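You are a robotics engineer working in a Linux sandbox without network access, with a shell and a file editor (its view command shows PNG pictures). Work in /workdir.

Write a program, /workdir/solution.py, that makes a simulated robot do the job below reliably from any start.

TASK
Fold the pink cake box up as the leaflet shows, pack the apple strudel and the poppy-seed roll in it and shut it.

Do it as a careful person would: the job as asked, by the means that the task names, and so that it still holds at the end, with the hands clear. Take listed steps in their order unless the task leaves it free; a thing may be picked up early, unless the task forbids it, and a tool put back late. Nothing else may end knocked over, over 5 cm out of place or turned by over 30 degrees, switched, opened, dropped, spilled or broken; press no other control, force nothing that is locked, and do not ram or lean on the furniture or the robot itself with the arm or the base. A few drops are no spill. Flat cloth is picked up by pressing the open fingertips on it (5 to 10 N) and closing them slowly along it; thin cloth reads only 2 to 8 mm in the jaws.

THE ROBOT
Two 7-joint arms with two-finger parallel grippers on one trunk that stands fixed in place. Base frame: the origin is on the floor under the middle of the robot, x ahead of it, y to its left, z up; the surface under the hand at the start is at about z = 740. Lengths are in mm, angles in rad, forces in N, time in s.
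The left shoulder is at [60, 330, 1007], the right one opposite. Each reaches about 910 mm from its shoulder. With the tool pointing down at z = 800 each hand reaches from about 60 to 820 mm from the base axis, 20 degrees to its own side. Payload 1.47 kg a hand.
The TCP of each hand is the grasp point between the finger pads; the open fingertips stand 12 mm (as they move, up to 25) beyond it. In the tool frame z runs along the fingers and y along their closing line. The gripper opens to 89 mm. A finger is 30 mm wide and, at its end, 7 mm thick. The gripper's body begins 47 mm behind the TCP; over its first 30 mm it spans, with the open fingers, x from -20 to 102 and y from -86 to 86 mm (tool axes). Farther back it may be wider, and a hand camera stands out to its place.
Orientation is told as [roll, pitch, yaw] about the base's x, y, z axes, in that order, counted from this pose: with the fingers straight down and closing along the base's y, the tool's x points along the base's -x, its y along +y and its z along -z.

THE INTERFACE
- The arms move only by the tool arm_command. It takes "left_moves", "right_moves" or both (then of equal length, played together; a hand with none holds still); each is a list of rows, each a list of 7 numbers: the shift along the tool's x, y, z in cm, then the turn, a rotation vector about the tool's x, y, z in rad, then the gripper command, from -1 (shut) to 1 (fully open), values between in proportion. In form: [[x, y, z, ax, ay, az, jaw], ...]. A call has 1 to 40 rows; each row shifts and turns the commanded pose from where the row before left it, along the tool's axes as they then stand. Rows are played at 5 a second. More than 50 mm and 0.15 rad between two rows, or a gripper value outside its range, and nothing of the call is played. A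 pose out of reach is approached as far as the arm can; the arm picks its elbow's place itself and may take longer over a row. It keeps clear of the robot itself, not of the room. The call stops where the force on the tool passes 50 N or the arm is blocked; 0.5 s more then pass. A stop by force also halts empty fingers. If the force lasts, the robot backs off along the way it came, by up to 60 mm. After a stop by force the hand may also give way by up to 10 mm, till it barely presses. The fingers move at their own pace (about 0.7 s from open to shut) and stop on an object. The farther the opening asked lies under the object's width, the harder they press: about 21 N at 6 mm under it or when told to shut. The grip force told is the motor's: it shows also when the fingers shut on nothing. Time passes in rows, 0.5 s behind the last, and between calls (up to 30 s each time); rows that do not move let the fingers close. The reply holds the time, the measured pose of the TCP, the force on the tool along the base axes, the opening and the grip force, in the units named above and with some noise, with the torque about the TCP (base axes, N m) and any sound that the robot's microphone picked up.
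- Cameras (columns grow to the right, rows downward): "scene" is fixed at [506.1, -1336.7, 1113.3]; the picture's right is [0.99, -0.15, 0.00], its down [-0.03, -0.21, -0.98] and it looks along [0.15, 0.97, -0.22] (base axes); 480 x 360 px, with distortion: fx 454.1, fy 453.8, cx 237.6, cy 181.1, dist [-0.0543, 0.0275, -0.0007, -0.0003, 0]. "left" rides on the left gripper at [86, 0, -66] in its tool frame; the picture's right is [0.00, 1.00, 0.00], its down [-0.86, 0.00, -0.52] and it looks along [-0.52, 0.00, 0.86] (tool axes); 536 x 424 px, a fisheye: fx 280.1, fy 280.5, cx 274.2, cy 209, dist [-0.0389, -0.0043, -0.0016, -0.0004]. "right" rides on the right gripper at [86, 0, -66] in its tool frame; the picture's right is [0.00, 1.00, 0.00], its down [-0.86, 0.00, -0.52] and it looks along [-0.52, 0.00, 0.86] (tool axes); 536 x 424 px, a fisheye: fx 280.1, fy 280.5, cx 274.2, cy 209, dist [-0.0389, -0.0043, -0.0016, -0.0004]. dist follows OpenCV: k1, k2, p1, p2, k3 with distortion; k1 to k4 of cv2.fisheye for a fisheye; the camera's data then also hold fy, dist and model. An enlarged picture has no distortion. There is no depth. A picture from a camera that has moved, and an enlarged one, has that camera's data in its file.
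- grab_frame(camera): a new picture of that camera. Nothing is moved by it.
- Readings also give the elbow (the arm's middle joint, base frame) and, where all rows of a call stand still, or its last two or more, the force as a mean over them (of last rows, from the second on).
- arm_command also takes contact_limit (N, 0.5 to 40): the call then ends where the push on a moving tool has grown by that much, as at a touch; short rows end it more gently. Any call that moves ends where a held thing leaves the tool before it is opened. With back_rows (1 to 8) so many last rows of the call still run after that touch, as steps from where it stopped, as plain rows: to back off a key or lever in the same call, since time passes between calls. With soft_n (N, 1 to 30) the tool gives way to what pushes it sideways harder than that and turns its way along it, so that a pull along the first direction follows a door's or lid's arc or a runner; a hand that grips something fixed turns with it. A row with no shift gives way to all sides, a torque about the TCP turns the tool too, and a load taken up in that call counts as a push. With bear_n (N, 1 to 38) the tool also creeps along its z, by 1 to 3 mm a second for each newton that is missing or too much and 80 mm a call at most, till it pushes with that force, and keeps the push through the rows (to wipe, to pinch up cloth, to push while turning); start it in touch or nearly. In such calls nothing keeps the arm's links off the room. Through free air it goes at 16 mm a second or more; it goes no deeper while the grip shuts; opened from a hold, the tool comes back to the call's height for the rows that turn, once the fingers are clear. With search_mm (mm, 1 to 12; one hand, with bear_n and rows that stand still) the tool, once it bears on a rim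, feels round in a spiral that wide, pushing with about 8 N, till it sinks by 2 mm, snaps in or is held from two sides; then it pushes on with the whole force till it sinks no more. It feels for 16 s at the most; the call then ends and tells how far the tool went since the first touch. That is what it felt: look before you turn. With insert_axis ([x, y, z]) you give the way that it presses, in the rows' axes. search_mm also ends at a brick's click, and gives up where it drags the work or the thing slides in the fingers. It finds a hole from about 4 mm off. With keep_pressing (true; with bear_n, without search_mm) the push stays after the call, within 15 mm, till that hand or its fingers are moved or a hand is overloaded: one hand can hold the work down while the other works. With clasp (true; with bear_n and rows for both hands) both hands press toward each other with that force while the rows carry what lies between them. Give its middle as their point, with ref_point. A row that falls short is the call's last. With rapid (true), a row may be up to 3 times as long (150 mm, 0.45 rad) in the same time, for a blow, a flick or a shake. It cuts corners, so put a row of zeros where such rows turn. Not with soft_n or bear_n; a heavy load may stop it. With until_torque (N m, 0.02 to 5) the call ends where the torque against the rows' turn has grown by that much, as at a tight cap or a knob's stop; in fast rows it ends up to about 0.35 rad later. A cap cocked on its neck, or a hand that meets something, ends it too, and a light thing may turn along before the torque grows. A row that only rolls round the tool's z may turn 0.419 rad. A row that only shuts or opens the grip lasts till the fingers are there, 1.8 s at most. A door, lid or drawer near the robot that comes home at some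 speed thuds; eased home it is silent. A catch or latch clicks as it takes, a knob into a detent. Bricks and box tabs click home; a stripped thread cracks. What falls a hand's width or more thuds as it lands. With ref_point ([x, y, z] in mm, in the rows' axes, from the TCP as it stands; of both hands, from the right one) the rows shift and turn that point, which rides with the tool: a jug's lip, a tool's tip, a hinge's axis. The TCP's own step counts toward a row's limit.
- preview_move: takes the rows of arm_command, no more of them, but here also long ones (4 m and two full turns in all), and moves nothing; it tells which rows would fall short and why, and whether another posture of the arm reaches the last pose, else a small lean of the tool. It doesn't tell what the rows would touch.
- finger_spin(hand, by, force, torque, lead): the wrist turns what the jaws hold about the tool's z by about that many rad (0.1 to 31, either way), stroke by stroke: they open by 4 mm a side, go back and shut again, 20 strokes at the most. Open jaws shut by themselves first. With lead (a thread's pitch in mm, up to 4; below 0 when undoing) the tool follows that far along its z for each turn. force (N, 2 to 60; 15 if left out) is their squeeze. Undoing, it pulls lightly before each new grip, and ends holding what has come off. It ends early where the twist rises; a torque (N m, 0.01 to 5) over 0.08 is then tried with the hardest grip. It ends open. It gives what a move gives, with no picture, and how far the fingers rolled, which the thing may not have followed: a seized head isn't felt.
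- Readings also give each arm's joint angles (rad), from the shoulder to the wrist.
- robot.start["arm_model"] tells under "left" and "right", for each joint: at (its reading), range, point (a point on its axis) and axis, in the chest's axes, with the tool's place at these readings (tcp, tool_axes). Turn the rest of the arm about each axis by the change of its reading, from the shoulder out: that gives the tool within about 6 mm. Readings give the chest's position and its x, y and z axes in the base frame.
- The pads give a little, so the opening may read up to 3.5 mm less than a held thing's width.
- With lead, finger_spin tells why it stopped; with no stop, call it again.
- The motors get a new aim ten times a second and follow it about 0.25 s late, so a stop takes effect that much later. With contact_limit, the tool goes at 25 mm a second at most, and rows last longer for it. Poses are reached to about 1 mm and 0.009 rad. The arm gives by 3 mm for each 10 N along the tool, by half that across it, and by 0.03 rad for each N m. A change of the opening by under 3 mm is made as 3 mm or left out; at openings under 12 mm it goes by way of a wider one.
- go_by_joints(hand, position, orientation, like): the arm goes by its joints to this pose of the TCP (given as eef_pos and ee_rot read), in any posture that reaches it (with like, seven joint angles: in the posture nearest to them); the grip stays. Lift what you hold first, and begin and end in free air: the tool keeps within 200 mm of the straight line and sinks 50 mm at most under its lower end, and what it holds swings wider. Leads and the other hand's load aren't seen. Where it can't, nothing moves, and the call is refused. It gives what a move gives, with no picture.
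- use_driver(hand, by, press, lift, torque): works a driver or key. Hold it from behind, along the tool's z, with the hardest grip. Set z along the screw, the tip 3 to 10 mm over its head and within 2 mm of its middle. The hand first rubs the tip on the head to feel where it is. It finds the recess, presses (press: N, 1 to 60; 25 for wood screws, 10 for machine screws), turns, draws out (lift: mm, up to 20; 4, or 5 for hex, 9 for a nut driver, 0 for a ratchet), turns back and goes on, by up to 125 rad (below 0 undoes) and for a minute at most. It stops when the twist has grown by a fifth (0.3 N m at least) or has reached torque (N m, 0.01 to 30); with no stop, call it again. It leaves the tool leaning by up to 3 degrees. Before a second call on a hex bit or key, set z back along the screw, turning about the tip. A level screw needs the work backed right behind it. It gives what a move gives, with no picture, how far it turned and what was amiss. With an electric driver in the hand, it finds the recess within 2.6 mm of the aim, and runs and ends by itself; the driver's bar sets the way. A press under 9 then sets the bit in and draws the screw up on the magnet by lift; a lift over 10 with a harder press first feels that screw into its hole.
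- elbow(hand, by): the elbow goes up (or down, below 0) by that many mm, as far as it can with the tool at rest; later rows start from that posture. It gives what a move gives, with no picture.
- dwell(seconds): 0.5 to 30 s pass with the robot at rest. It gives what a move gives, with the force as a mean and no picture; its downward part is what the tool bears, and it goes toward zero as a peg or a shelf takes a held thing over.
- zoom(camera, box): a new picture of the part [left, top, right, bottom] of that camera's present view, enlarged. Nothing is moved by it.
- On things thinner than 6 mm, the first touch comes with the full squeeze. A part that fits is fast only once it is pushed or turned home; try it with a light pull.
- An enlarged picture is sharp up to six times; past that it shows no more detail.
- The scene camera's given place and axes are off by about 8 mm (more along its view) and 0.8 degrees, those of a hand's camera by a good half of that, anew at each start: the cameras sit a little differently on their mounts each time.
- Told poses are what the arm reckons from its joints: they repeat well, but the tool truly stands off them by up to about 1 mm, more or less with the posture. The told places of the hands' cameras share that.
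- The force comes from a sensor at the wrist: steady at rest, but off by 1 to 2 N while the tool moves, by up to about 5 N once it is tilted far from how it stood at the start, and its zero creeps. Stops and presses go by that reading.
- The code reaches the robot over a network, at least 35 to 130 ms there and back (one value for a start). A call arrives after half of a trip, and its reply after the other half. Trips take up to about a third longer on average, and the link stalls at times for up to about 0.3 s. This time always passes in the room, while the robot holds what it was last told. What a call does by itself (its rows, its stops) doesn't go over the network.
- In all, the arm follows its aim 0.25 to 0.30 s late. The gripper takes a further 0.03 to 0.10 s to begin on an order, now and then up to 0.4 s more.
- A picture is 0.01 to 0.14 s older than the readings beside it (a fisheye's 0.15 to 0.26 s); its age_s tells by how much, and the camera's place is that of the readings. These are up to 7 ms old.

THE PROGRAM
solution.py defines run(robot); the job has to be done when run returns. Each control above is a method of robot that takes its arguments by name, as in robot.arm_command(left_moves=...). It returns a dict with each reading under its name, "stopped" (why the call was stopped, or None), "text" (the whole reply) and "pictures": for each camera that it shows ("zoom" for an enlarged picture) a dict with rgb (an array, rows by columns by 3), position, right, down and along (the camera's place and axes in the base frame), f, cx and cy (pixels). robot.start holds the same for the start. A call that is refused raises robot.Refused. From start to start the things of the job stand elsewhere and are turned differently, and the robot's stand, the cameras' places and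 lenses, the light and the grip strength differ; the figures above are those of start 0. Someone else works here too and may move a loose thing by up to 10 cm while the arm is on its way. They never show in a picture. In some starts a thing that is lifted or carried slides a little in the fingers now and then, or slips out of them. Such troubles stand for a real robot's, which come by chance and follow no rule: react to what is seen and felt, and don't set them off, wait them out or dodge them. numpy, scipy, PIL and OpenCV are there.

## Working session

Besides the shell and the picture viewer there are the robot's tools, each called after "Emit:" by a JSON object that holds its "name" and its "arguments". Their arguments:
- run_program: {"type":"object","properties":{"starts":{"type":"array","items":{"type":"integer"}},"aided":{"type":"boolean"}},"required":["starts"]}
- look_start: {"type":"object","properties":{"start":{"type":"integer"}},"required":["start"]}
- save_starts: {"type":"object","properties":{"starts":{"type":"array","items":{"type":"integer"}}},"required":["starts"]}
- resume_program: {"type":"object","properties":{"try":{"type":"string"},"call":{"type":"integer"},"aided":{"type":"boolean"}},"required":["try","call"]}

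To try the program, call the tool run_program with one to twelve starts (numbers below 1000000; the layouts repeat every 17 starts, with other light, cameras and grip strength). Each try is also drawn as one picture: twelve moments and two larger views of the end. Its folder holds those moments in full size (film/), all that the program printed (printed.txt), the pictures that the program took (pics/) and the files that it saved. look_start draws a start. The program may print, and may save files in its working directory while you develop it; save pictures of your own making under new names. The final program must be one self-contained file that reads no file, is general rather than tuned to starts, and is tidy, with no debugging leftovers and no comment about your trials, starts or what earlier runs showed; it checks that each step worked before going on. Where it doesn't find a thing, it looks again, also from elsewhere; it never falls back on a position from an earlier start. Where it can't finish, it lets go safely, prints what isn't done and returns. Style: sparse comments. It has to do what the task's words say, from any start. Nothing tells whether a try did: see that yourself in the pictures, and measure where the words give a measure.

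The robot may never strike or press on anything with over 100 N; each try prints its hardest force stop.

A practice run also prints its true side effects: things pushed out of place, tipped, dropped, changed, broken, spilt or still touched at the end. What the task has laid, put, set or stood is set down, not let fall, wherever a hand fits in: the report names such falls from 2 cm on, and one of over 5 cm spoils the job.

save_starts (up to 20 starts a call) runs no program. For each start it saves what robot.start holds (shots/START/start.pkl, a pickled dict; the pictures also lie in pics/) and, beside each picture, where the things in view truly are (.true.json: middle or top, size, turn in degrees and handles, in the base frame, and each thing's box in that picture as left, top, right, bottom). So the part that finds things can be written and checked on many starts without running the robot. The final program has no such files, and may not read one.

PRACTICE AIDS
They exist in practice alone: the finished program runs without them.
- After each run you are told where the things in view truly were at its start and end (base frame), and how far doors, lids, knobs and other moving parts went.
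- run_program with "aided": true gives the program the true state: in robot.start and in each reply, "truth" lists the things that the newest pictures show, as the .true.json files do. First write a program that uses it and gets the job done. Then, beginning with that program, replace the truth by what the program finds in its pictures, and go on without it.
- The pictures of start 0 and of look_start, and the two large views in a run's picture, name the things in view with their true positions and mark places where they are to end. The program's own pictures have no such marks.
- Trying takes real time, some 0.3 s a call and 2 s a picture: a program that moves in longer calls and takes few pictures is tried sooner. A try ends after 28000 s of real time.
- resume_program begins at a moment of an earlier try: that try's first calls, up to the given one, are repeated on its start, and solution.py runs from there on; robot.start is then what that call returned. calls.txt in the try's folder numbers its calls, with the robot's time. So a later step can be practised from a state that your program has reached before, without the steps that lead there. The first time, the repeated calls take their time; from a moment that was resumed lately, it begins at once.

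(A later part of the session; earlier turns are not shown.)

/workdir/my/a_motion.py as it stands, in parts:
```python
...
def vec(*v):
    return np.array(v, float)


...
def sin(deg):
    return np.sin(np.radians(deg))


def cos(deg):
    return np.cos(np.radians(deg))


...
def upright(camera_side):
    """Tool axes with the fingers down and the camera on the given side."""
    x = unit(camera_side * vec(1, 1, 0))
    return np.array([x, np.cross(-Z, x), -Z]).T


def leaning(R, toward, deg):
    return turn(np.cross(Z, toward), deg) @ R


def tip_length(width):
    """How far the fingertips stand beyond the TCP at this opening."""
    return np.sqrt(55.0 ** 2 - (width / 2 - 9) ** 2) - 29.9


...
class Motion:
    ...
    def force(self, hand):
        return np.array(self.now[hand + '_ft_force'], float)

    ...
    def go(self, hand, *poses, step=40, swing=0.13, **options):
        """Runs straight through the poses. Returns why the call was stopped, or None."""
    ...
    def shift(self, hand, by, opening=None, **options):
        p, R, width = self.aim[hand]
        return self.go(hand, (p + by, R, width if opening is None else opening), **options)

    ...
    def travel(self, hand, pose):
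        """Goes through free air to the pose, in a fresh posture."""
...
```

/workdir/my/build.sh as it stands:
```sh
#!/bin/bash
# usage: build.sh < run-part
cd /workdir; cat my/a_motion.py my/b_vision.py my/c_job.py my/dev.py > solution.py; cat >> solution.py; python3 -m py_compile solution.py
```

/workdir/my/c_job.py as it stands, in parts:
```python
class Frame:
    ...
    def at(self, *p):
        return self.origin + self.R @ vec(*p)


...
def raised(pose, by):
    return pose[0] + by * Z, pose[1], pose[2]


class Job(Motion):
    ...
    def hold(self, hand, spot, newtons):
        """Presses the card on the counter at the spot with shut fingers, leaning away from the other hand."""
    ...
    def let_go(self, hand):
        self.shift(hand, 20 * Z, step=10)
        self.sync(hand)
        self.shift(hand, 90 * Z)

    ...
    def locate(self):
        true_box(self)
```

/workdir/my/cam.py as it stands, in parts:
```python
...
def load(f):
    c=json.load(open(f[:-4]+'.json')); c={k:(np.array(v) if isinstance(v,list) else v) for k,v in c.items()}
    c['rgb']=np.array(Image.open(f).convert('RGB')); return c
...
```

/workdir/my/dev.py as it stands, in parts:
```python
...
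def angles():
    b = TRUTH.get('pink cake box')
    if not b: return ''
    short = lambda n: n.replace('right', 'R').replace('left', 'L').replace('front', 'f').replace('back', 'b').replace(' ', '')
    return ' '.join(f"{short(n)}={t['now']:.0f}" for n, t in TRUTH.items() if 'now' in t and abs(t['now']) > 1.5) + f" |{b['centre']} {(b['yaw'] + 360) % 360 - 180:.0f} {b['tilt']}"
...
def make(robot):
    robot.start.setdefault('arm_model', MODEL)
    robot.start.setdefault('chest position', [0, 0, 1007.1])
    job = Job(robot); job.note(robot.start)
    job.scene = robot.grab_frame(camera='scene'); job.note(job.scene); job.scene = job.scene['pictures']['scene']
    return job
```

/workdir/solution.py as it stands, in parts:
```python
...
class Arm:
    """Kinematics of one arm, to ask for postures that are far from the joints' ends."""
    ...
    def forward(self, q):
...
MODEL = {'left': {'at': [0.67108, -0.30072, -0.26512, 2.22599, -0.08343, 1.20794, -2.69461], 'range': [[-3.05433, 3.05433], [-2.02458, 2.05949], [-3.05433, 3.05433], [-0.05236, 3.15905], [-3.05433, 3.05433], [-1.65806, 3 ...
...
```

```bash
cd /workdir; cat my/c_job.py; cat my/dev.py; cat my/cam.py
```

```text
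class Frame:
    """The box's frame: origin under the middle of its floor, y toward the front wall."""

    def __init__(self, origin, yaw):
        self.origin, self.yaw, self.R = origin, yaw, turn(Z, yaw)

    def at(self, *p):
        return self.origin + self.R @ vec(*p)


class Crease:
    """A crease lying on the counter. Places are given as (inward, up) from it."""

    def __init__(self, point, inward, camera_side, lean=0.0):
        self.point, self.inward = point, inward
        along = np.cross(inward, Z)
        self.tool = turn(inward, lean) @ upright(along * np.sign(along @ camera_side))
        self.sink = 15 * abs(sin(lean))

    def pose(self, place, opening, tilt=0.0, finger=-1):
        """The pose with the pad's end of the outer (-1) or the inner (1) finger at the place."""
        R = leaning(self.tool, self.inward, tilt)
        across = R[:, 1] * np.sign(R[:, 1] @ self.inward)
        end = self.point + place[0] * self.inward + (place[1] + self.sink) * Z
        return end - tip_length(opening) * R[:, 2] - finger * opening / 2 * across, R, opening

    def place(self, p, R, opening, finger=-1):
        across = R[:, 1] * np.sign(R[:, 1] @ self.inward)
        end = p + tip_length(opening) * R[:, 2] + finger * opening / 2 * across - self.point
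        return vec(end @ self.inward, end[2] - self.sink)


def outer_face(angle, radius):
    """The place on the outer face of a panel that is folded up by the angle."""
    return vec(-radius * cos(angle) - 1.5 * sin(angle), 1.5 + radius * sin(angle) - 1.5 * cos(angle))


def raised(pose, by):
    return pose[0] + by * Z, pose[1], pose[2]


class Job(Motion):
    def finger_place(self, hand, crease, finger=-1):
        return crease.place(*self.pose(hand), self.width(hand), finger)

    def hold(self, hand, spot, newtons):
        """Presses the card on the counter at the spot with shut fingers, leaning away from the other hand."""
        point = self.box.at(*spot, 3)
        if hand == 'left':
            way, lean = self.lean_needed(hand, point)
            lean = max(lean, 25)
            R = leaning(upright(-way), way, lean)
        else:
            way, lean = self.box.R @ -Y, 20
            R = leaning(upright(way), way, lean)
        pose = point + 15 * sin(lean) * Z - tip_length(0) * R[:, 2], R, 0
        self.travel(hand, raised(pose, 110))
        self.go(hand, raised(pose, 8))
        for _ in range(3):
            self.go(hand, raised(pose, -0.4 * newtons), step=5)
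            self.bear_down(hand, newtons)
            dbg(self, 'hold', hand)
            if self.force(hand)[2] > 0.8 * newtons:
                return
        raise Failed('the card could not be held down')

    def let_go(self, hand):
        self.shift(hand, 20 * Z, step=10)
        self.sync(hand)
        self.shift(hand, 90 * Z)

    def pry_up(self, hand, crease, length, angle, push=7.5):
        """Lifts a flat panel by the grip of one pad on its edge. Returns the crease's true inward offset."""
        opening, tilt = 66, -4.5
        start = crease.pose((-length - 7, 0), opening, tilt)
        self.travel(hand, raised(start, 110))
        self.go(hand, raised(start, 6))
        self.go(hand, raised(start, -3), step=2, contact_limit=3)
        dbg(self, 'touch', hand, self.finger_place(hand, crease))
        felt = 0.0
        for _ in range(9):
            self.shift(hand, np.clip((push - felt) / 2.2, 1.2, 4) * crease.inward + (-0.5 * Z if felt == 0 else 0), step=4)
            felt = -self.force(hand) @ crease.inward + 1e-6
            if felt > push - 0.7:
                break
        else:
            raise Failed('no edge was felt')
        offset = self.finger_place(hand, crease)[0] + length
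        dbg(self, 'edge', hand, self.finger_place(hand, crease))
        p, R, _ = self.aim[hand]
        path = []
        for a in np.linspace(0, angle, 7)[1:]:
            radius = length - 0.08 * a
            path.append((p + (length - radius * cos(a)) * crease.inward + radius * sin(a) * Z, R, opening))
        self.go(hand, *path, step=12)
        dbg(self, 'pried', hand, self.finger_place(hand, crease))
        rest = 0.55 * (angle - 15)
        self.go(hand, *path[-2:1:-1], crease.pose(outer_face(rest, length) + (offset - 12, 6), opening))
        dbg(self, 'back', hand, self.finger_place(hand, crease))
        return offset, rest

    def fold_over(self, hand, crease, length, angle):
        offset, rest = self.pry_up(hand, crease, length, 55)
        radius = length - 12
        path = [crease.pose((offset - length - 10, 3), 66)]
        for a in np.arange(rest - 5, 90, 10):
            u, z = outer_face(a, length)
            path.append(crease.pose((offset + u + 3, max(z - 12, 3)), np.interp(a, (45, 90), (66, 30))))
        self.go(hand, *path, step=10)
        dbg(self, 'up', hand, self.finger_place(hand, crease))
        path = [crease.pose(outer_face(a, radius) + (offset, 0), 30) for a in np.linspace(90, angle, 6)]
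        self.go(hand, *path, step=10)
        for _ in range(3):
            u, z = self.finger_place(hand, crease) - (offset, 1.5)
            missing = angle - (np.degrees(np.arctan2(z, -u)) + np.degrees(1.5 / radius))
            dbg(self, 'over', hand, self.finger_place(hand, crease), round(missing, 1))
            if missing < 1.5 or np.linalg.norm(self.force(hand)) > 9:
                break
            self.shift(hand, radius * np.radians(missing) * (sin(angle) * crease.inward + cos(angle) * Z))
        self.go(hand, *path[::-1], crease.pose((offset - 22, length - 6), 30), crease.pose((offset - 22, 120), 30), step=20)
        dbg(self, 'folded')

    def fold_side(self, side):
        self.locate()
        self.hold('left', (-20 * side, 72), 25)
        self.locate()
        crease = Crease(self.box.at(91.5 * side, -55, 0), self.box.R @ X * -side, self.box.R @ -Y)
        self.fold_over('right', crease, 48, 138)
        self.let_go('left')

    def fold_ear(self, hand, side, end, angle=152):
        """Sweeps the shut fingers round the ear's upright crease."""
        hinge = vec(98 * side, 93.3 * end, 22)
        way, lean = self.lean_needed(hand, self.box.at(135 * side, 130 * end, 0))
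        R = leaning(upright(self.box.R @ (X if hand == 'left' else -Y)), way, lean)
        path = []
        for a in np.linspace(-30, angle, 13):
            along, normal = vec(-side * sin(a), end * cos(a), 0), vec(-side * cos(a), -end * sin(a), 0)
            half = 1.5 + 14 * (abs(sin(a)) + abs(cos(a)))
            path.append((self.box.at(*(hinge + 36 * along - half * normal)) - tip_length(0) * R[:, 2], R, 0))
        self.travel(hand, raised(path[0], 90))
        self.go(hand, *path, step=25)
        dbg(self, 'ear', hand)
        self.go(hand, *path[-2:5:-2], raised(path[6], 80), step=30)
        dbg(self, 'ear done')

    def fold_ears(self, end):
        hand = 'left' if end > 0 else 'right'
        self.locate()
        self.hold(OTHER[hand], (0, -55 * end), 12)
        self.locate()
        for side in (-1, 1):
            self.fold_ear(hand, side, end)
        self.park(hand)
        self.let_go(OTHER[hand])

    def park(self, hand):
        p = vec(430, 150, 960) if hand == 'left' else vec(450, -520, 930)
        self.travel(hand, (p, upright(X), self.aim[hand][2]))

    def locate(self):
        true_box(self)


# ---- development only ----
from PIL import Image
np.set_printoptions(precision=1, suppress=True, linewidth=200)
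MODEL = {'left': {'at': [0.67108, -0.30072, -0.26512, 2.22599, -0.08343, 1.20794, -2.69461], 'range': [[-3.05433, 3.05433], [-2.02458, 2.05949], [-3.05433, 3.05433], [-0.05236, 3.15905], [-3.05433, 3.05433], [-1.65806, 3.10669], [-3.05433, 3.05433]], 'point': [[60.0, 330.0, 0.0], [60.0, 330.0, 0.0], [-8.0, 384.0, 279.9], [38.5, 364.6, 294.9], [354.7, 220.2, 245.4], [354.7, 220.2, 245.4], [423.3, 187.4, 148.3]], 'axis': [[0.0, 0.0, -1.0], [0.6218, 0.7832, 0.0], [0.2319, -0.1841, -0.9551], [0.4041, 0.9114, -0.0776], [-0.843, 0.404, 0.3553], [0.4323, 0.9017, 0.0004], [0.0002, -0.0005, 1.0]], 'slides': [False, False, False, False, False, False, False], 'tcp': [423.2, 187.5, -1.5], 'tool_axes': [[-1.0, 0.0, 0.0002], [0.0, 1.0, 0.0005], [-0.0002, 0.0005, -1.0]]}, 'right': {'at': [1.39155, -0.5681, -0.7957, 2.07939, -0.39567, 1.48772, -2.42793], 'range': [[-3.05433, 3.05433], [-2.02458, 2.05949], [-3.05433, 3.05433], [-0.05236, 3.15905], [-3.05433, 3.05433], [-1.65806, 3.10669], [-3.05433, 3.05433]], 'point': [[60.0, -330.0, 0.0], [60.0, -330.0, 0.0], [31.9, -485.1, 247.0], [74.3, -461.3, 266.7], [356.0, -256.2, 310.1], [356.0, -256.2, 310.1], [413.5, -206.3, 213.2]], 'axis': [[0.0, 0.0, 1.0], [-0.984, 0.1783, 0.0], [-0.0959, -0.5294, 0.8429], [-0.5813, 0.7172, 0.3843], [0.7525, 0.6535, -0.0816], [-0.6557, 0.755, 0.0002], [0.001, 0.0011, -1.0]], 'slides': [False, False, False, False, False, False, False], 'tcp': [413.7, -206.1, 63.4], 'tool_axes': [[-1.0, -0.0015, -0.001], [-0.0015, 1.0, 0.0011], [0.001, 0.0011, -1.0]]}}
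TRUTH = {}
_note = Motion.note
def _dev_note(self, reply):
    for t in reply.get('truth') or []:
        TRUTH[t['name'].replace('pink cake box ', '')] = t
    extra = [l for l in reply.get('text', '').split('\n') if 'approached' in l or 'clear of' in l]
    if extra: print('  !', extra[0][:230], [np.round(reply[h + '_joint angles'], 2).tolist() for h in HANDS if extra[0].startswith(h)])
    return _note(self, reply)
Motion.note = _dev_note
def angles():
    b = TRUTH.get('pink cake box')
    if not b: return ''
    short = lambda n: n.replace('right', 'R').replace('left', 'L').replace('front', 'f').replace('back', 'b').replace(' ', '')
    return ' '.join(f"{short(n)}={t['now']:.0f}" for n, t in TRUTH.items() if 'now' in t and abs(t['now']) > 1.5) + f" |{b['centre']} {(b['yaw'] + 360) % 360 - 180:.0f} {b['tilt']}"
def dbg(job, label, hand=None, *more):
    s = ''
    if hand:
        p, _ = job.pose(hand); B = job.box.R
        s = f"p={B.T @ (p - job.box.origin)} e={B.T @ (p - job.aim[hand][0])} F={B.T @ job.force(hand)} w={job.width(hand)}"
    print(f"{job.now['time']:.0f}", label, s, *more, angles())
def snap(job, name, cam='scene', box=None):
    if cam == 'scene' and box is None:
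        c = job.scene; d = job.box.at(0, -40, 40) - c['position']; z = d @ np.array(c['along'])
        u, v, s = c['cx'] + c['f'] * (d @ np.array(c['right'])) / z, c['cy'] + c['f'] * (d @ np.array(c['down'])) / z, c['f'] * 230 / z
        box = [max(u - s, 0), max(v - s * 0.85, 0), min(u + s, 479), min(v + s * 0.65, 359)]
    r = job.note(job.robot.grab_frame(camera=cam) if box is None else job.robot.zoom(camera=cam, box=[int(v) for v in box]))
    Image.fromarray(r['pictures'][cam if box is None else 'zoom']['rgb']).save(name + '.png')
def true_box(job):
    b = TRUTH['pink cake box']
    job.box = Frame(vec(*b['centre'][:2], 740), (b['yaw'] + 360) % 360 - 180)
def make(robot):
    robot.start.setdefault('arm_model', MODEL)
    robot.start.setdefault('chest position', [0, 0, 1007.1])
    job = Job(robot); job.note(robot.start)
    job.scene = robot.grab_frame(camera='scene'); job.note(job.scene); job.scene = job.scene['pictures']['scene']
    return job
import numpy as np, cv2, json
from PIL import Image
def load(f):
    c=json.load(open(f[:-4]+'.json')); c={k:(np.array(v) if isinstance(v,list) else v) for k,v in c.items()}
    c['rgb']=np.array(Image.open(f).convert('RGB')); return c
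def project(c,P):
    d=np.asarray(P,float)-c['position']; x,y,z=d@c['right'],d@c['down'],d@c['along']
    m=c.get('model'); fy=c.get('fy',c['f'])
    if m=='fisheye':
        r=np.hypot(x,y)+1e-9; t=np.arctan2(r,z); k=c['dist']; t2=t*t
        s=t*(1+t2*(k[0]+t2*(k[1]+t2*(k[2]+t2*k[3]))))/r; u,v=x*s,y*s; bad=t>1.35
    else:
        bad=z<1; z=np.maximum(z,1); u,v=x/z,y/z
        if m=='radial':
            k1,k2,p1,p2,k3=c['dist']; r2=u*u+v*v; s=1+r2*(k1+r2*(k2+r2*k3)); bad|=r2>1
            u,v=u*s+2*p1*u*v+p2*(r2+2*u*u),v*s+p1*(r2+2*v*v)+2*p2*u*v
    out=np.stack([u*c['f']+c['cx'],v*fy+c['cy']],-1); out[bad]=-1e4
    return out
def rect(c,o,ex,ey,w,h):
    j,i=np.meshgrid(np.arange(w),np.arange(h))
    uv=project(c,np.array(o)+j[...,None]*np.array(ex)+i[...,None]*np.array(ey)).astype(np.float32)
    return cv2.remap(c['rgb'],uv[...,0],uv[...,1],cv2.INTER_CUBIC)
```

View /workdir/start0/pics/000_scene.png

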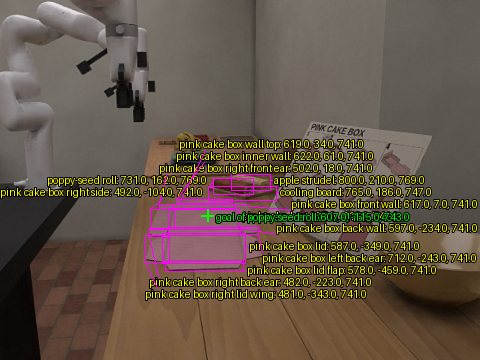

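View /workdir/my/leaf.png

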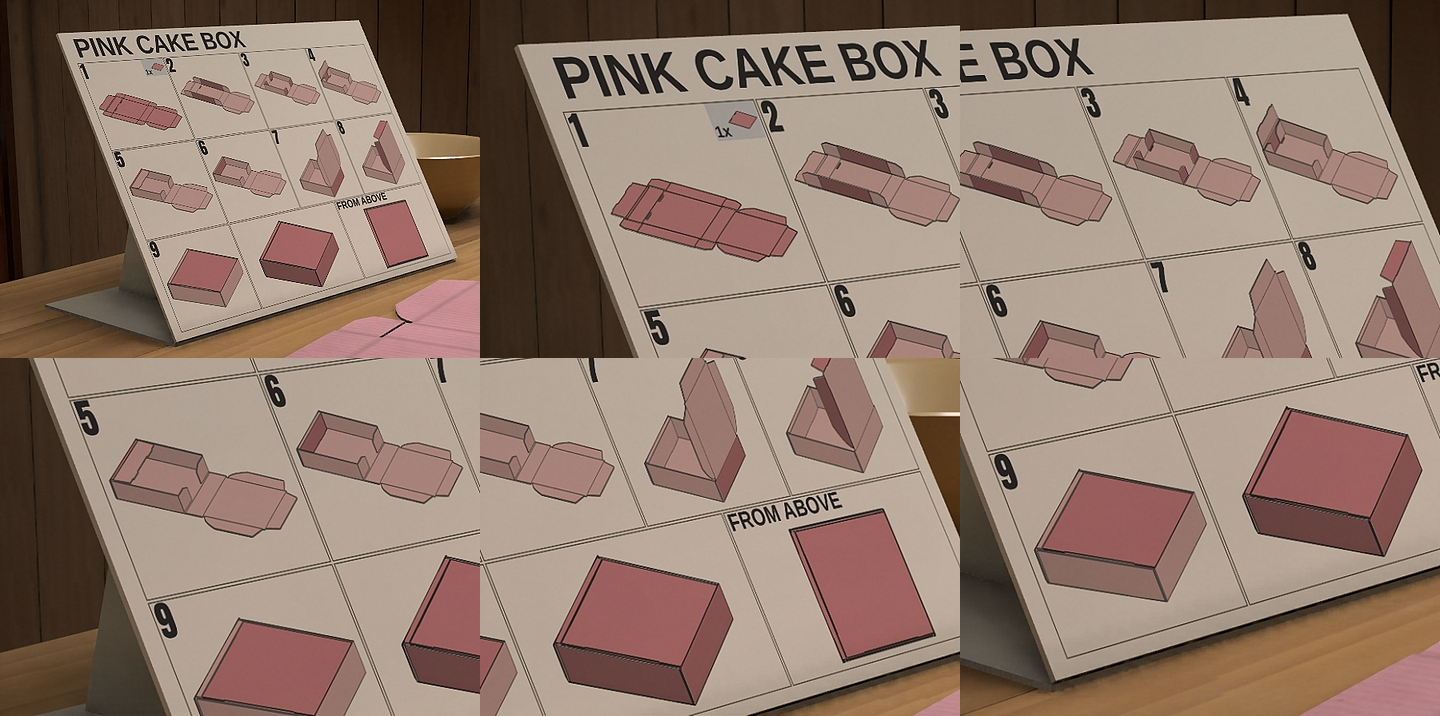

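```bash
cd /workdir; cat my/lay.py; cat runs/017_start0/printed.txt | head -60; echo; cat runs/022_start0/printed.txt | head -70; ls runs/017_start0
```

```text
import json,numpy as np,cv2,sys
sys.path.insert(0,'my')
from cam import *
from PIL import Image,ImageDraw
ims=[]
for i in range(17):
    T={}
    for c in ['scene','left','right']:
        for t in json.load(open(f'shots/{i}/pics/000_{c}.true.json'))['things']: T[t['name']]=t
    b=T['pink cake box']; bo=T.get('cooling board',dict(centre=[0,0],yaw=0))
    s=f"{i:2d} box {b['centre'][:2]} {(b['yaw']+360)%360-180:.0f} board {bo['centre'][:2]} {bo['yaw']}"
    for n,t in T.items():
        if not n.startswith('pink') and n not in('cooling board','apple strudel','poppy-seed roll'): s+=f" | {n} {t.get('centre')} {t.get('size')} {t.get('yaw')}"
    print(s)
    out=None
    for c in('right','left'):
        cam=load(f'shots/{i}/pics/000_{c}.png')
        im=rect(cam,[1050,550,740],[0,-4,0],[-4,0,0],340,200)
        if out is None: out=im
        else: out[:,:120]=im[:,:120]
    I=Image.fromarray(out); d=ImageDraw.Draw(I); d.text((2,2),str(i),fill=(255,255,0))
    for x in (400,500,600,700,800): d.line([0,(1050-x)/4,6,(1050-x)/4],fill=(0,255,0))
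    d.line([137,0,137,200],fill=(0,255,0))
    ims.append(I)
M=Image.new('RGB',(340*4,200*5))
for k,I in enumerate(ims): M.paste(I,(k%4*340,k//4*200))
M.save('my/m.png')
jump left [0.35, 0.93, 0.2, 1.14, 0.41, 0.93, 1.71] 0.0 [0.37, 0.92, 0.16, 1.14, 0.45, 0.93, 1.7] 
jump right [0.29, -0.02, -0.0, 2.11, 0.0, 1.05, 1.95] 0.0 [0.47, -0.02, -0.18, 2.11, -0.01, 1.04, 1.95] 
l t=15.7 p=[58.6 43.8 30.7] err=[0. 0. 0.] F=[-8.7  2.3 25.2] w=0.0 
dz 0.783859045658005
r t=20.8 p=[-106.4   -9.2   22.1] err=[-2.3  0.8 -0.8] F=[-4.4 -0.5  2.6] w=67.2  l t=20.8 p=[56.3 45.3 30.8] err=[ 0.8 -0.2  0.1] F=[-6.4  1.2 24.2] w=0.0   | box [611.0, -116.0, 741.0] 175.0 tilt 0
r t=22.2 p=[-95.8 -10.   45.3] err=[ 0.3  0.  -0.1] F=[-0.1 -0.  -0.4] w=65.9   | box [612.0, -116.0, 741.0] 175.0 tilt 0 
dz 0.783859045658005
r t=26.6 p=[-106.4   -9.8   22. ] err=[-4.2  0.2 -0.9] F=[-7.1  0.4  2.5] w=68.0  l t=26.6 p=[55.5 45.7 30.7] err=[ 2.2 -0.6  0. ] F=[-3.  -0.8 23.4] w=0.0   | box [613.0, -116.0, 741.0] 175.0 tilt 0
SHORT right 9.6 [0.53, 0.37, -0.08, 2.19, -0.01, 0.53, 2.11] 
r t=28.1 p=[-99.8 -12.4  37.1] err=[0. 0. 0.] F=[-9.2 -1.9 -3.1] w=68.0  Rside=18 | box [616.0, -118.0, 742.0] 176.0 tilt 0 
45  p=[-89.5  -8.8  57.5] err=[1.4 1.2 4.5] F=[-9.5 -1.8  3. ] w=68.9  Rside=48 | box [617.
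SHORT right 7.7 [0.51, 0.36, -0.09, 2.1, -0.01, 0.61, 2.07] 
60  p=[-78.5  -8.5  65.9] err=[0. 0. 0.] F=[-6.8 -1.2  3.6] w=68.0  Rside=63 | box [617.
75  p=[-70.8  -8.3  67.7] err=[1.1 1.7 5.1] F=[-8.9 -1.4 13.1] w=69.7  Rside=71 | box [617.
90  p=[-73.3  -8.3  73.9] err=[4.7 1.7 7.8] F=[-3.  -1.  13.5] w=31.3  Rside=90 | box [617.
110  p=[-60.3  -8.2  68.4] err=[4.3 1.8 4.2] F=[-1.2  1.2  6.8] w=31.3  Rside=113 | box [617.
130  p=[-48.4  -9.4  60.4] err=[4.2 0.6 2.5] F=[-0.8  0.2  3.7] w=30.5  Rside=132 | box [617.
145  p=[-42.7  -9.2  55. ] err=[2.8 0.8 4.3] F=[-4.9 -0.8  8.3] w=31.6  Rfear=-8 Rbear=-8 Rside=139 | box [617.
155  p=[-39.3  -9.3  51.3] err=[2.4 0.7 6.4] F=[-7.2 -1.9 12.5] w=32.4  Rfear=-22 Rbear=-22 Rside=145 | box [617.
165  p=[-36.3  -9.2  47.5] err=[2.9 0.8 8.9] F=[-8.1 -2.6 15.4] w=32.4  Rfear=-42 Rbear=-42 Rside=151 | box [617.
172  p=[-34.  -9.  42.] err=[4.1 1.  8. ] F=[-6.1 -1.8 13.5] w=32.1  Rfear=-73 Rbear=-73 Rside=160 | box [617.
178  p=[-33.1  -9.2  41. ] err=[ 4.4  0.8 11.1] F=[-8.4 -3.5 19.1] w=32.7  Rfear=-78 Rbear=-78 Rside=161 | box [617.
185  p=[-32.3  -9.1  40.1] err=[ 5.2  0.9 14.9] F=[-10.3  -4.5  25.8] w=33.5  Rfear=-79 Rbear=-79 Rside=162 | box [617.
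SHORT right 3.5 [0.52, 0.23, -0.08, 2.15, 0.02, 0.76, 2.07] 
r t=47.5 p=[-113.5  -10.1  103.1] err=[0. 0. 0.] F=[ 0.2  0.  -0.1] w=30.5  Rfear=-41 Rbear=-41 Rside=92 | box [617.0, -118.0, 741.0] 176.0 tilt 0

10 hold p=[15.  74.3 30.5] e=[0. 0. 0.] F=[-10.6   4.5  29. ] w=0.0  |[610.0, -116.0, 741.0] -5 0
in [-50.9  -0. ] [ 0.5 -1.7] 66.4  |[611.0, -116.0, 741.0] -5 
push [-47.   -0.2] [ 1.4 -1.8] 66.4  |[611.0, -116.0, 741.0] -5 
push [-45.9  -0. ] [ 4.6 -2.2] 67.2  |[612.0, -116.0, 741.0] -5 
push [-44.5  -0.2] [ 7.2 -2.9] 68.0  |[613.0, -117.0, 741.0] -5 
push [-43.9  -0.1] [ 8.4 -3.7] 68.3  |[614.0, -117.0, 741.0] -5 
push [-42.9  -0.4] [ 8.3 -2.5] 68.3  |[614.0, -117.0, 741.0] -4 
push [-41.8   0. ] [ 9.3 -1.3] 68.3  |[615.0, -117.0, 741.0] -4 
push [-41.8   0. ] [10.2 -3.3] 68.9  |[616.0, -117.0, 741.0] -4 
lift [-40.1   1.7] [8.4 0.3] 68.0 Rside=2 |[617.0, -117.0, 741
lift [-38.9   3.5] [8.9 1.6] 68.0 Rside=4 |[618.0, -117.0, 741
lift [-37.    6.4] [9.8 2. ] 68.0 Rside=8 |[619.0, -117.0, 741
lift [-35.4   9.5] [10.   2.6] 68.0 Rside=12 |[620.0, -117.0, 74
lift [-34.   12.3] [10.   2.8] 68.0 Rside=15 |[620.0, -117.0, 74
lift [-22.6  19.7] [-0.3 -0.1] 65.9  |[621.0, -117.0, 741.0] -3 
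44 hold p=[-25.4  75.5  30.7] e=[0. 0. 0.] F=[-9.9  5.8 28.1] w=0.0  |[619.0, -118.0, 741.0] -2 0
in [-50.   -0.2] [ 0.8 -0.9] 65.9  |[620.0, -118.0, 741.0] -2 
push [-47.9  -0.1] [ 3.9 -0.3] 66.7  |[620.0, -118.0, 741.0] -3 
push [-46.8   0.4] [ 7.3 -0.1] 67.5  |[619.0, -119.0, 741.0] -3 
push [-46.7   0.5] [ 8.2 -0.4] 68.0  |[619.0, -119.0, 741.0] -3 
push [-46.1   0.4] [ 9.5 -0.3] 68.3  |[619.0, -119.0, 741.0] -3 
push [-45.4   0.6] [ 9.9 -0.9] 68.3  |[618.0, -120.0, 741.0] -4 
push [-45.3   0.2] [10.8 -0.4] 68.9  |[618.0, -120.0, 741.0] -4 
lift [-44.    2.5] [12.1  0.7] 68.9 Lside=3 |[617.0, -120.0, 741
lift [-43.1   5.6] [11.8  1.4] 68.9 Lside=7 |[617.0, -121.0, 741
lift [-42.3   8. ] [11.5  1.9] 68.3 Lside=10 |[617.0, -121.0, 74
lift [-41.2  11.8] [11.9  2.1] 68.9 Lside=14 |[616.0, -121.0, 74
lift [-39.9  14.2] [12.3  2.2] 68.9 Lside=17 |[616.0, -121.0, 74
lift [-29.8  19.7] [-0.   0.2] 65.9 Lside=5 |[616.0, -121.0, 741
a1.png
a2.png
a3.png
calls.txt
film
film.png
pics
printed.txt
solution.py
```

```bash
cd /workdir; my/build.sh <<'EOF'
import pickle
LOG=[]
def log(job, hand):
    p,R=job.pose(hand); a=job.aim[hand]
    LOG.append(dict(hand=hand,q=job.now[hand+'_joint angles'],dp=p-a[0],dr=Rot.from_matrix(R@a[1].T).as_rotvec(),F=job.force(hand),T=np.array(job.now[hand+'_wrist_torque'])))
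def run(robot):
    job=make(robot); job.locate()
    # compliance data: press on the bare counter with the right hand
    for spot in ((480,-560),(700,-520)):
        R=upright(X); p=vec(*spot,740+24.4)
        job.travel('right',(p+80*Z,R,0)); job.go('right',(p+3*Z,R,0))
        for d in ((0,0,-3),(0,0,-6),(-4,0,-6),(-4,0,-10),(-8,0,-10),(-8,5,-10),(-8,-5,-10),(-2,0,-10),(-4,0,-4)):
            s=job.go('right',(p+vec(*d),R,0),(p+vec(*d),R,0),(p+vec(*d),R,0),step=5); log(job,'right')
            print(d,s,LOG[-1]['dp'],LOG[-1]['F'])
        job.go('right',(p+120*Z,R,0))
    job.hold('left',(30,65),28); job.locate()
    inward=job.box.R@X
    for name,cam,tilt,off,w in (('narrow',-X,3,15,0),('narrow',-X,12,15,0),('back',-Y,3,7,0),('back',-Y,12,7,0),('pad',-Y,-4.5,-33,66)):
        job.locate()
        R=leaning(upright(job.box.R@cam),inward,tilt)
        across=leaning(np.eye(3),inward,tilt)@inward
        lever=tip_length(w)*R[:,2]+off*across
        edge=job.box.at(-139.5,-40,0)
        pose=lambda u,z:(edge+u*inward+z*Z-lever,R,w)
        def show(label):
            log(job,'right'); p,Rm=job.pose('right'); c=p+Rm@R.T@lever-edge; F=-job.force('right')
            th=np.arcsin(np.clip(c[2]/48,-1,1)); rad=F@inward*np.cos(th)-F[2]*np.sin(th); tg=F@inward*np.sin(th)+F[2]*np.cos(th)
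            print(f"  {label} u={c@inward:.1f} z={c[2]:.1f} Fu={F@inward:.1f} Fz={F[2]:.1f} ratio={tg/max(rad,.1):.2f}",angles()[:10]); return c,F,rad
        print(name,tilt)
        job.travel('right',raised(pose(-6,0),100)); job.go('right',pose(-6,3)); job.go('right',pose(-6,-.5),pose(-2,-.5),step=3); show('down')
        for i in range(8):
            job.shift('right',(2.5 if i<3 else 1.2)*inward); F=-job.force('right'); log(job,'right')
            if F@inward>7: break
        show('push')
        for i in range(12):
            c,F,rad=show('lift') if i else (None,None,6)
            if rad<1.5 or (c is not None and c[2]>17): break
            job.shift('right',1.8*Z+np.clip((6-rad)*0.6,-1,1.5)*inward)
        job.shift('right',-10*inward+10*Z); job.shift('right',90*Z)
    pickle.dump(LOG,open('log.pkl','wb'))
    job.let_go('left')
EOF
```

```text
(no output)
```

Emit:
{"name": "run_program", "arguments": {"starts": [0], "aided": true}}

```text
start 0: the program ran to its end; ended at 131 s after 107 calls; force stops 0; side effects: none; picture: runs/024_start0/film.png
truly, at the start (base frame, mm): pink cake box middle [607.0, -113.0, 741.0], turned 175.0 degrees; apple strudel middle [800.0, 210.0, 769.0], turned -145.0 degrees; pink cake box inside top [607.0, -115.0, 743.0], turned 175.0 degrees; poppy-seed roll middle [731.0, 162.0, 769.0], turned -145.0 degrees; pink cake box right front ear middle [502.0, 18.0, 741.0], turned to -0.0 degrees (shut 90.0, open 0.0); pink cake box right back ear middle [482.0, -223.0, 741.0], turned to 0.0 degrees (shut 90.0, open 0.0); pink cake box right side middle [492.0, -104.0, 741.0], turned to 0.0 degrees (shut 90.0, open 0.0); pink cake box inner wall middle [622.0, 61.0, 741.0], turned to 0.0 degrees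 (shut 90.0, open 0.0); pink cake box right lid wing middle [481.0, -343.0, 741.0], turned to 0.0 degrees (shut 90.0, open 0.0); pink cake box wall top middle [619.0, 34.0, 741.0], turned to -0.0 degrees (shut 90.0, open 0.0); pink cake box front wall middle [617.0, 7.0, 741.0], turned to -0.0 degrees (shut 90.0, open 0.0); pink cake box back wall middle [597.0, -234.0, 741.0], turned to -0.0 degrees (shut 90.0, open 0.0); pink cake box lid middle [587.0, -349.0, 741.0], turned to 0.0 degrees (shut 90.0, open 0.0); cooling board middle [765.0, 186.0, 747.0], turned -145.0 degrees; pink cake box left back ear middle [712.0, -243.0, 741.0], turned to 0.0 degrees (shut 90.0, open 0.0); pink cake box lid flap middle [578.0, -459.0, 741.0], turned to 0.0 degrees (shut 90.0, open 0.0)
truly, at the end (base frame, mm): pink cake box middle [614.0, -117.0, 741.0], turned 178.0 degrees; apple strudel middle [800.0, 210.0, 769.0], turned -145.0 degrees; pink cake box inside top [614.0, -119.0, 743.0], turned 178.0 degrees; poppy-seed roll middle [731.0, 162.0, 769.0], turned -145.0 degrees; pink cake box front wall middle [619.0, 4.0, 742.0], turned to 0.0 degrees (shut 90.0, open 0.0); pink cake box wall top middle [620.0, 31.0, 742.0], turned to -0.0 degrees (shut 90.0, open 0.0); pink cake box right side middle [499.0, -113.0, 742.0], turned to 0.1 degrees (shut 90.0, open 0.0); pink cake box inner wall middle [621.0, 58.0, 742.0], turned to -0.0 degrees (shut 90.0, open 0.0); pink cake box right back ear middle [494.0, -233.0, 742.0], turned to 0.0 degrees (shut 90.0, open 0.0); pink cake box left front ear middle [735.0, 1.0, 742.0], turned to 0.0 degrees (shut 90.0, open 0.0); pink cake box left side middle [730.0, -121.0, 742.0], turned to 0.1 degrees (shut 90.0, open 0.0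); pink cake box right front ear middle [504.0, 10.0, 742.0], turned to 0.0 degrees (shut 90.0, open 0.0); pink cake box back wall middle [610.0, -238.0, 741.0], turned to -0.0 degrees (shut 90.0, open 0.0); pink cake box right lid wing middle [500.0, -352.0, 742.0], turned to 0.0 degrees (shut 90.0, open 0.0); pink cake box left back ear middle [725.0, -241.0, 742.0], turned to 0.0 degrees (shut 90.0, open 0.0); pink cake box lid middle [605.0, -353.0, 741.0], turned to 0.0 degrees (shut 90.0, open 0.0)
truly, parts that move: pink cake box right front ear turns from 90 (shut) to 0 (open) degrees: -0 at the start, -0 to -0 on the way, 0 at the end; pink cake box right back ear turns from 90 (shut) to 0 (open) degrees: 0 at the start, 0 to 0 on the way, 0 at the end; pink cake box right side turns from 90 (shut) to 0 (open) degrees: 0 at the start, 0 to 9.4 on the way, 0.1 at the end; pink cake box inner wall turns from 90 (shut) to 0 (open) degrees: 0 at the start, 0 to 0 on the way, -0 at the end; pink cake box right lid wing turns from 90 (shut) to 0 (open) degrees: 0 at the start, 0 to 0 on the way, 0 at the end; pink cake box wall top turns from 90 (shut) to 0 (open) degrees: -0 at the start, -0 to -0 on the way, -0 at the end; pink cake box front wall turns from 90 (shut) to 0 (open) degrees: -0 at the start, -0 to 0.1 on the way, 0 at the end; pink cake box back wall turns from 90 (shut) to 0 (open) degrees: -0 at the start, -0 to -0 on the way, -0 at the end
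=0.2 Fu=1.2 Fz=-1.7 ratio=-1.38  |[611.0, 
  push u=2.2 z=0.1 Fu=8.9 Fz=-6.1 ratio=-0.69  |[612.0, 
  lift u=3.0 z=-0.1 Fu=4.4 Fz=-0.1 ratio=-0.02  |[613.0, 
  lift u=3.2 z=0.2 Fu=5.1 Fz=0.5 ratio=0.10  |[613.0, 
  lift u=4.1 z=2.2 Fu=5.4 Fz=1.0 ratio=0.24 Rside=3 |[
  lift u=4.0 z=3.7 Fu=4.4 Fz=1.9 ratio=0.53 Rside=4 |[
  lift u=4.8 z=4.8 Fu=5.4 Fz=2.6 ratio=0.61 Rside=6 |[
  lift u=5.4 z=6.7 Fu=5.3 Fz=2.3 ratio=0.61 Rside=7 |[
  lift u=10.5 z=11.8 Fu=-0.4 Fz=0.2 ratio=0.88  |[615.0, 
narrow 12
  down u=-2.3 z=0.0 Fu=1.5 Fz=-2.5 ratio=-1.69  |[615.0, 
  push u=-1.0 z=-0.0 Fu=9.0 Fz=-6.7 ratio=-0.74  |[615.0, 
  lift u=-0.8 z=-0.0 Fu=7.1 Fz=-1.7 ratio=-0.24  |[615.0, 
  lift u=-0.5 z=0.6 Fu=4.9 Fz=0.8 ratio=0.18  |[615.0, 
  lift u=-0.2 z=2.7 Fu=4.3 Fz=1.4 ratio=0.39 Rside=3 |[
  lift u=0.0 z=3.3 Fu=5.7 Fz=1.6 ratio=0.36 Rside=4 |[
  lift u=0.4 z=5.1 Fu=5.5 Fz=1.8 ratio=0.45 Rside=6 |[
  lift u=4.9 z=10.1 Fu=0.0 Fz=0.3 ratio=2.95  |[616.0, 
back 3
  down u=-2.8 z=-0.2 Fu=1.4 Fz=-1.9 ratio=-1.37  |[616.0, 
  push u=0.7 z=-0.3 Fu=8.4 Fz=-5.7 ratio=-0.69  |[616.0, 
  lift u=0.9 z=-0.3 Fu=7.2 Fz=-1.6 ratio=-0.23  |[616.0, 
  lift u=0.8 z=1.2 Fu=4.8 Fz=1.0 ratio=0.24 Rside=2 |[
  lift u=1.1 z=2.0 Fu=4.4 Fz=1.2 ratio=0.32 Rside=3 |[
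  lift u=1.6 z=3.4 Fu=5.7 Fz=2.0 ratio=0.44 Rside=5 |[
  lift u=2.1 z=4.8 Fu=5.7 Fz=2.1 ratio=0.49 Rside=6 |[
  lift u=2.5 z=7.1 Fu=5.3 Fz=2.3 ratio=0.63 Rside=8 |[
  lift u=8.0 z=12.5 Fu=0.2 Fz=-0.1 ratio=-0.22  |[617.0, 
back 12
  down u=-2.5 z=-0.4 Fu=0.5 Fz=-1.0 ratio=-2.05  |[617.0, 
  push u=0.3 z=-0.3 Fu=8.3 Fz=-2.9 ratio=-0.36  |[617.0, 
  lift u=0.4 z=-0.5 Fu=7.7 Fz=-0.9 ratio=-0.13  |[617.0, 
  lift u=0.5 z=1.2 Fu=6.2 Fz=0.9 ratio=0.17 Rside=2 |[
  lift u=0.6 z=2.6 Fu=5.5 Fz=1.6 ratio=0.35 Rside=4 |[
  lift u=1.1 z=4.5 Fu=5.5 Fz=2.1 ratio=0.49 Rside=6 |[
  lift u=1.2 z=6.2 Fu=5.4 Fz=2.3 ratio=0.59 Rside=8 |[
  lift u=5.8 z=10.8 Fu=0.2 Fz=0.4 ratio=4.33  |[618.0, 
pad -4.5
  down u=-2.4 z=0.5 Fu=1.2 Fz=-1.7 ratio=-1.44  |[618.0, 
  push u=1.1 z=-0.0 Fu=7.4 Fz=-5.0 ratio=-0.68  |[618.0, 
  lift u=1.1 z=0.0 Fu=7.7 Fz=-2.6 ratio=-0.34  |[618.0, 
  lift u=0.7 z=1.3 Fu=5.1 Fz=0.9 ratio=0.21  |[618.0, 
  lift u=1.1 z=2.4 Fu=4.8 Fz=1.0 ratio=0.26 Rside=2 |[
  lift u=1.6 z=3.7 Fu=5.3 Fz=1.5 ratio=0.37 Rside=4 |[
  lift u=2.0 z=5.6 Fu=5.8 Fz=2.1 ratio=0.50 Rside=6 |[
  lift u=2.4 z=7.1 Fu=5.5 Fz=2.7 ratio=0.69 Rside=8 |[
  lift u=2.6 z=8.1 Fu=5.7 Fz=2.9 ratio=0.74 Rside=9 |[
  lift u=7.8 z=13.9 Fu=-0.1 Fz=-0.2 ratio=-2.23  |[619.0,
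```

```bash
cd /workdir; head -24 runs/024_start0/printed.txt; cat > /tmp/fit.py <<'EOF'
import pickle,sys,numpy as np
sys.path.insert(0,'/workdir')
import solution as S
from scipy.optimize import nnls
L=pickle.load(open('/workdir/runs/024_start0/log.pkl','rb'))
arm=S.Arm(S.MODEL['right'],np.array([0,0,1007.1]))
A=[];b=[]
for s in L:
    at,tool,pts,ax=arm.forward(np.array(s['q']))
    J=np.vstack([np.cross(ax,at-pts).T,ax.T])
    tau=J.T@np.r_[s['F'],s['T']*1000]
    A.append((J*tau)[:3]); b.append(s['dp'])
A=np.vstack(A);b=np.hstack(b)
c,_=nnls(A*1e-6,b); print('k Nm/rad',1e3/np.maximum(c,1e-9)); print('rms',np.std(A@c*1e-6-b),np.std(b))
for kp in ([1500,1500,1000,1000,1000,800,800],):
    c0=1e-3/np.array(kp); m=A@c0; s=(m@b)/(m@m); print(s,np.std(s*m-b))
np.set_printoptions(precision=1,suppress=True)
P=(A@c*1e-6).reshape(-1,3)
for s,p in list(zip(L,P))[:40]: print(s['F'],s['dp'],p,np.round(s['dr']*1000))
EOF
python3 /tmp/fit.py
```

```text
(0, 0, -3) None [ 0.  -0.1  3.1] [-2.9  1.3  6.6]
(0, 0, -6) None [ 0.  -0.1  6. ] [-5.4  2.8 12.8]
(-4, 0, -6) None [3.9 0.  6.1] [2.2 2.  9.3]
(-4, 0, -10) None [ 3.9  0.  10.1] [-0.6  3.9 17.3]
(-8, 0, -10) None [ 7.7  0.1 10.2] [ 5.5  2.3 14. ]
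(-8, 5, -10) None [ 7.6 -4.8 10.3] [ 5.6 -3.3 12.2]
(-8, -5, -10) None [ 7.5  4.6 10.2] [ 4.4  8.  15.9]
(-2, 0, -10) None [ 1.7 -0.5 10. ] [-4.5  3.5 18.8]
(-4, 0, -4) None [ 2.9 -0.4  4.2] [3.2 0.2 5.6]
(0, 0, -3) None [0.2 0.3 3.1] [-2.3  0.8  4.4]
(0, 0, -6) None [0.5 0.2 6. ] [-5.   1.6  8.8]
(-4, 0, -6) None [3.7 0.2 6.6] [3.7 0.6 5.6]
(-4, 0, -10) None [ 3.7  0.3 10.5] [ 0.9  1.4 11.2]
(-8, 0, -10) None [ 5.8  0.4 10.5] [ 5.7 -0.4  9.2]
(-8, 5, -10) None [ 4.3 -3.4 10.3] [ 3.7 -3.   9.2]
(-8, -5, -10) None [ 4.5  6.3 10.2] [-1.1  7.1 13.3]
(-2, 0, -10) None [ 0.1  0.6 10.2] [-8.   2.9 14.5]
(-4, 0, -4) None [2.  0.6 4.3] [1.2 0.7 4.7]
46 hold p=[25.  67.4 30.8] e=[0. 0. 0.] F=[-11.1   4.6  28.4] w=0.0  |[610.0, -116.0, 741.0] -5 0
narrow 3
  down u=-2.0 z=0.2 Fu=1.2 Fz=-1.7 ratio=-1.38  |[611.0, 
  push u=2.2 z=0.1 Fu=8.9 Fz=-6.1 ratio=-0.69  |[612.0, 
  lift u=3.0 z=-0.1 Fu=4.4 Fz=-0.1 ratio=-0.02  |[613.0, 
  lift u=3.2 z=0.2 Fu=5.1 Fz=0.5 ratio=0.10  |[613.0, 
k Nm/rad [4.4e+03 4.6e+02 4.4e+02 1.0e+12 1.0e+12 1.5e+02 4.8e-03]
rms 0.6511088454643122 3.3327578630755434
1.703047856314219 0.9666737551922052
[-2.9  1.3  6.6] [ 0.  -0.1  3.1] [ 0.5 -0.4  2.3] [ 0. -2.  2.]
[-5.4  2.8 12.8] [ 0.  -0.1  6. ] [ 1.  -0.6  4.3] [ 0. -2.  2.]
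[2.2 2.  9.3] [3.9 0.  6.1] [4.1 0.1 5.3] [-2. -7.  4.]
[-0.6  3.9 17.3] [ 3.9  0.  10.1] [4.8 0.1 7.9] [-2. -5.  4.]
[ 5.5  2.3 14. ] [ 7.7  0.1 10.2] [ 7.5 -0.2  8.9] [ -5. -16.   4.]
[ 5.6 -3.3 12.2] [ 7.6 -4.8 10.3] [ 7.3 -4.3  9.1] [-12. -18.   1.]
[ 4.4  8.  15.9] [ 7.5  4.6 10.2] [7.  4.  8.2] [  2. -10.   7.]
[-4.5  3.5 18.8] [ 1.7 -0.5 10. ] [ 3.1 -0.9  7.5] [-2. -2.  2.]
[3.2 0.2 5.6] [ 2.9 -0.4  4.2] [ 3.7 -0.7  4. ] [-3. -9.  2.]
[-2.3  0.8  4.4] [0.2 0.3 3.1] [0.6 0.  3.1] [ 0. -2.  2.]
[-5.   1.6  8.8] [0.5 0.2 6. ] [ 1.  -0.2  6.1] [ 0. -2.  1.]
[3.7 0.6 5.6] [3.7 0.2 6.6] [4.6 0.4 7.2] [ -2. -11.   2.]
[ 0.9  1.4 11.2] [ 3.7  0.3 10.5] [ 5.4  0.1 11.3] [ -2. -11.   2.]
[ 5.7 -0.4  9.2] [ 5.8  0.4 10.5] [ 7.4 -0.8 11.9] [ -3. -17.   4.]
[ 3.7 -3.   9.2] [ 4.3 -3.4 10.3] [ 6.2 -3.8 11.2] [ -7. -14.   0.]
[-1.1  7.1 13.3] [ 4.5  6.3 10.2] [ 4.7  5.9 11.2] [ 7. -7.  5.]
[-8.   2.9 14.5] [ 0.1  0.6 10.2] [ 1.4  0.5 10. ] [-0. -2. -0.]
[1.2 0.7 4.7] [2.  0.6 4.3] [2.6 0.6 5.2] [ 0. -5.  2.]
[-1.2  0.3  1.7] [0.  0.1 0.7] [-0.1  0.3  0.4] [-2. -0. -2.]
[-1.7  0.4  2.3] [0.2 0.1 0.7] [-0.2  0.7  0.6] [-2. -0. -2.]
[-5.1  0.6  4.1] [-2.1  0.3  0.8] [-1.8  1.   0.2] [-4.  4. -2.]
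[-8.9 -0.1  6.1] [-3.1  0.1  0.7] [-3.3  0.7 -0.2] [-3.  9.  0.]
[-8.9 -0.1  6.1] [-3.1  0.1  0.7] [-3.3  0.7 -0.2] [-3.  9.  0.]
[-4.3  1.   0.1] [-2.4 -0.5 -1.3] [-2.6  0.5 -1.3] [-3.  7.  0.]
[-5.1  0.4 -0.5] [-3.1 -0.5 -2.8] [-3.2 -0.1 -1.9] [-4.  9. -1.]
[-5.4 -0.1 -1. ] [-2.8 -1.4 -2.5] [-3.7 -0.2 -2.3] [-4. 11. -1.]
[-4.5 -0.9 -1.9] [-3.3 -1.5 -2.8] [-3.3 -1.  -2.5] [-6. 11. -3.]
[-5.5 -0.9 -2.6] [-3.5 -1.6 -3.5] [-4.1 -1.1 -3.2] [-6. 12. -3.]
[-5.4 -0.6 -2.3] [-3.5 -1.7 -3.4] [-3.9 -0.9 -3. ] [-6. 13. -1.]
[ 0.4 -0.4 -0.2] [ 0.8 -0.7 -0.3] [ 0.2 -0.5 -0.1] [-2.  1. -4.]
[-1.5 -0.2  2.5] [-0.2  0.5  0.6] [-0.1 -0.1  0.6] [ 1.  2. -1.]
[-3.9  0.3  3.5] [-1.5  0.5  0.6] [-1.5  0.5  0.5] [2. 3. 1.]
[-9.1 -0.3  6.7] [-3.7  0.7  0.6] [-4.1  0.5  0.3] [ 0. 11.  2.]
[-9.1 -0.3  6.7] [-3.7  0.7  0.6] [-4.1  0.5  0.3] [ 0. 11.  2.]
[-7.1  0.4  1.7] [-3.5  0.6 -1.2] [-4.2  0.4 -1.2] [ 0. 11.  2.]
[-4.8  0.9 -0.8] [-2.6  0.3 -2.4] [-3.4  0.6 -1.5] [-0.  9.  2.]
[-4.2  1.1 -1.4] [-3.   0.1 -2.1] [-3.2  0.6 -1.7] [2. 8. 1.]
[-5.7 -0.3 -1.6] [-3.8  0.1 -3.2] [-4.3 -0.1 -2.3] [-1. 13.  2.]
[-5.5 -0.1 -1.8] [-3.7 -0.3 -3.2] [-4.2  0.1 -2.3] [-1. 13.  2.]
[ 0.   0.1 -0.3] [ 0.1  0.3 -0.1] [-0.  -0.1 -0.1] [ 2.  0. -1.]
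```

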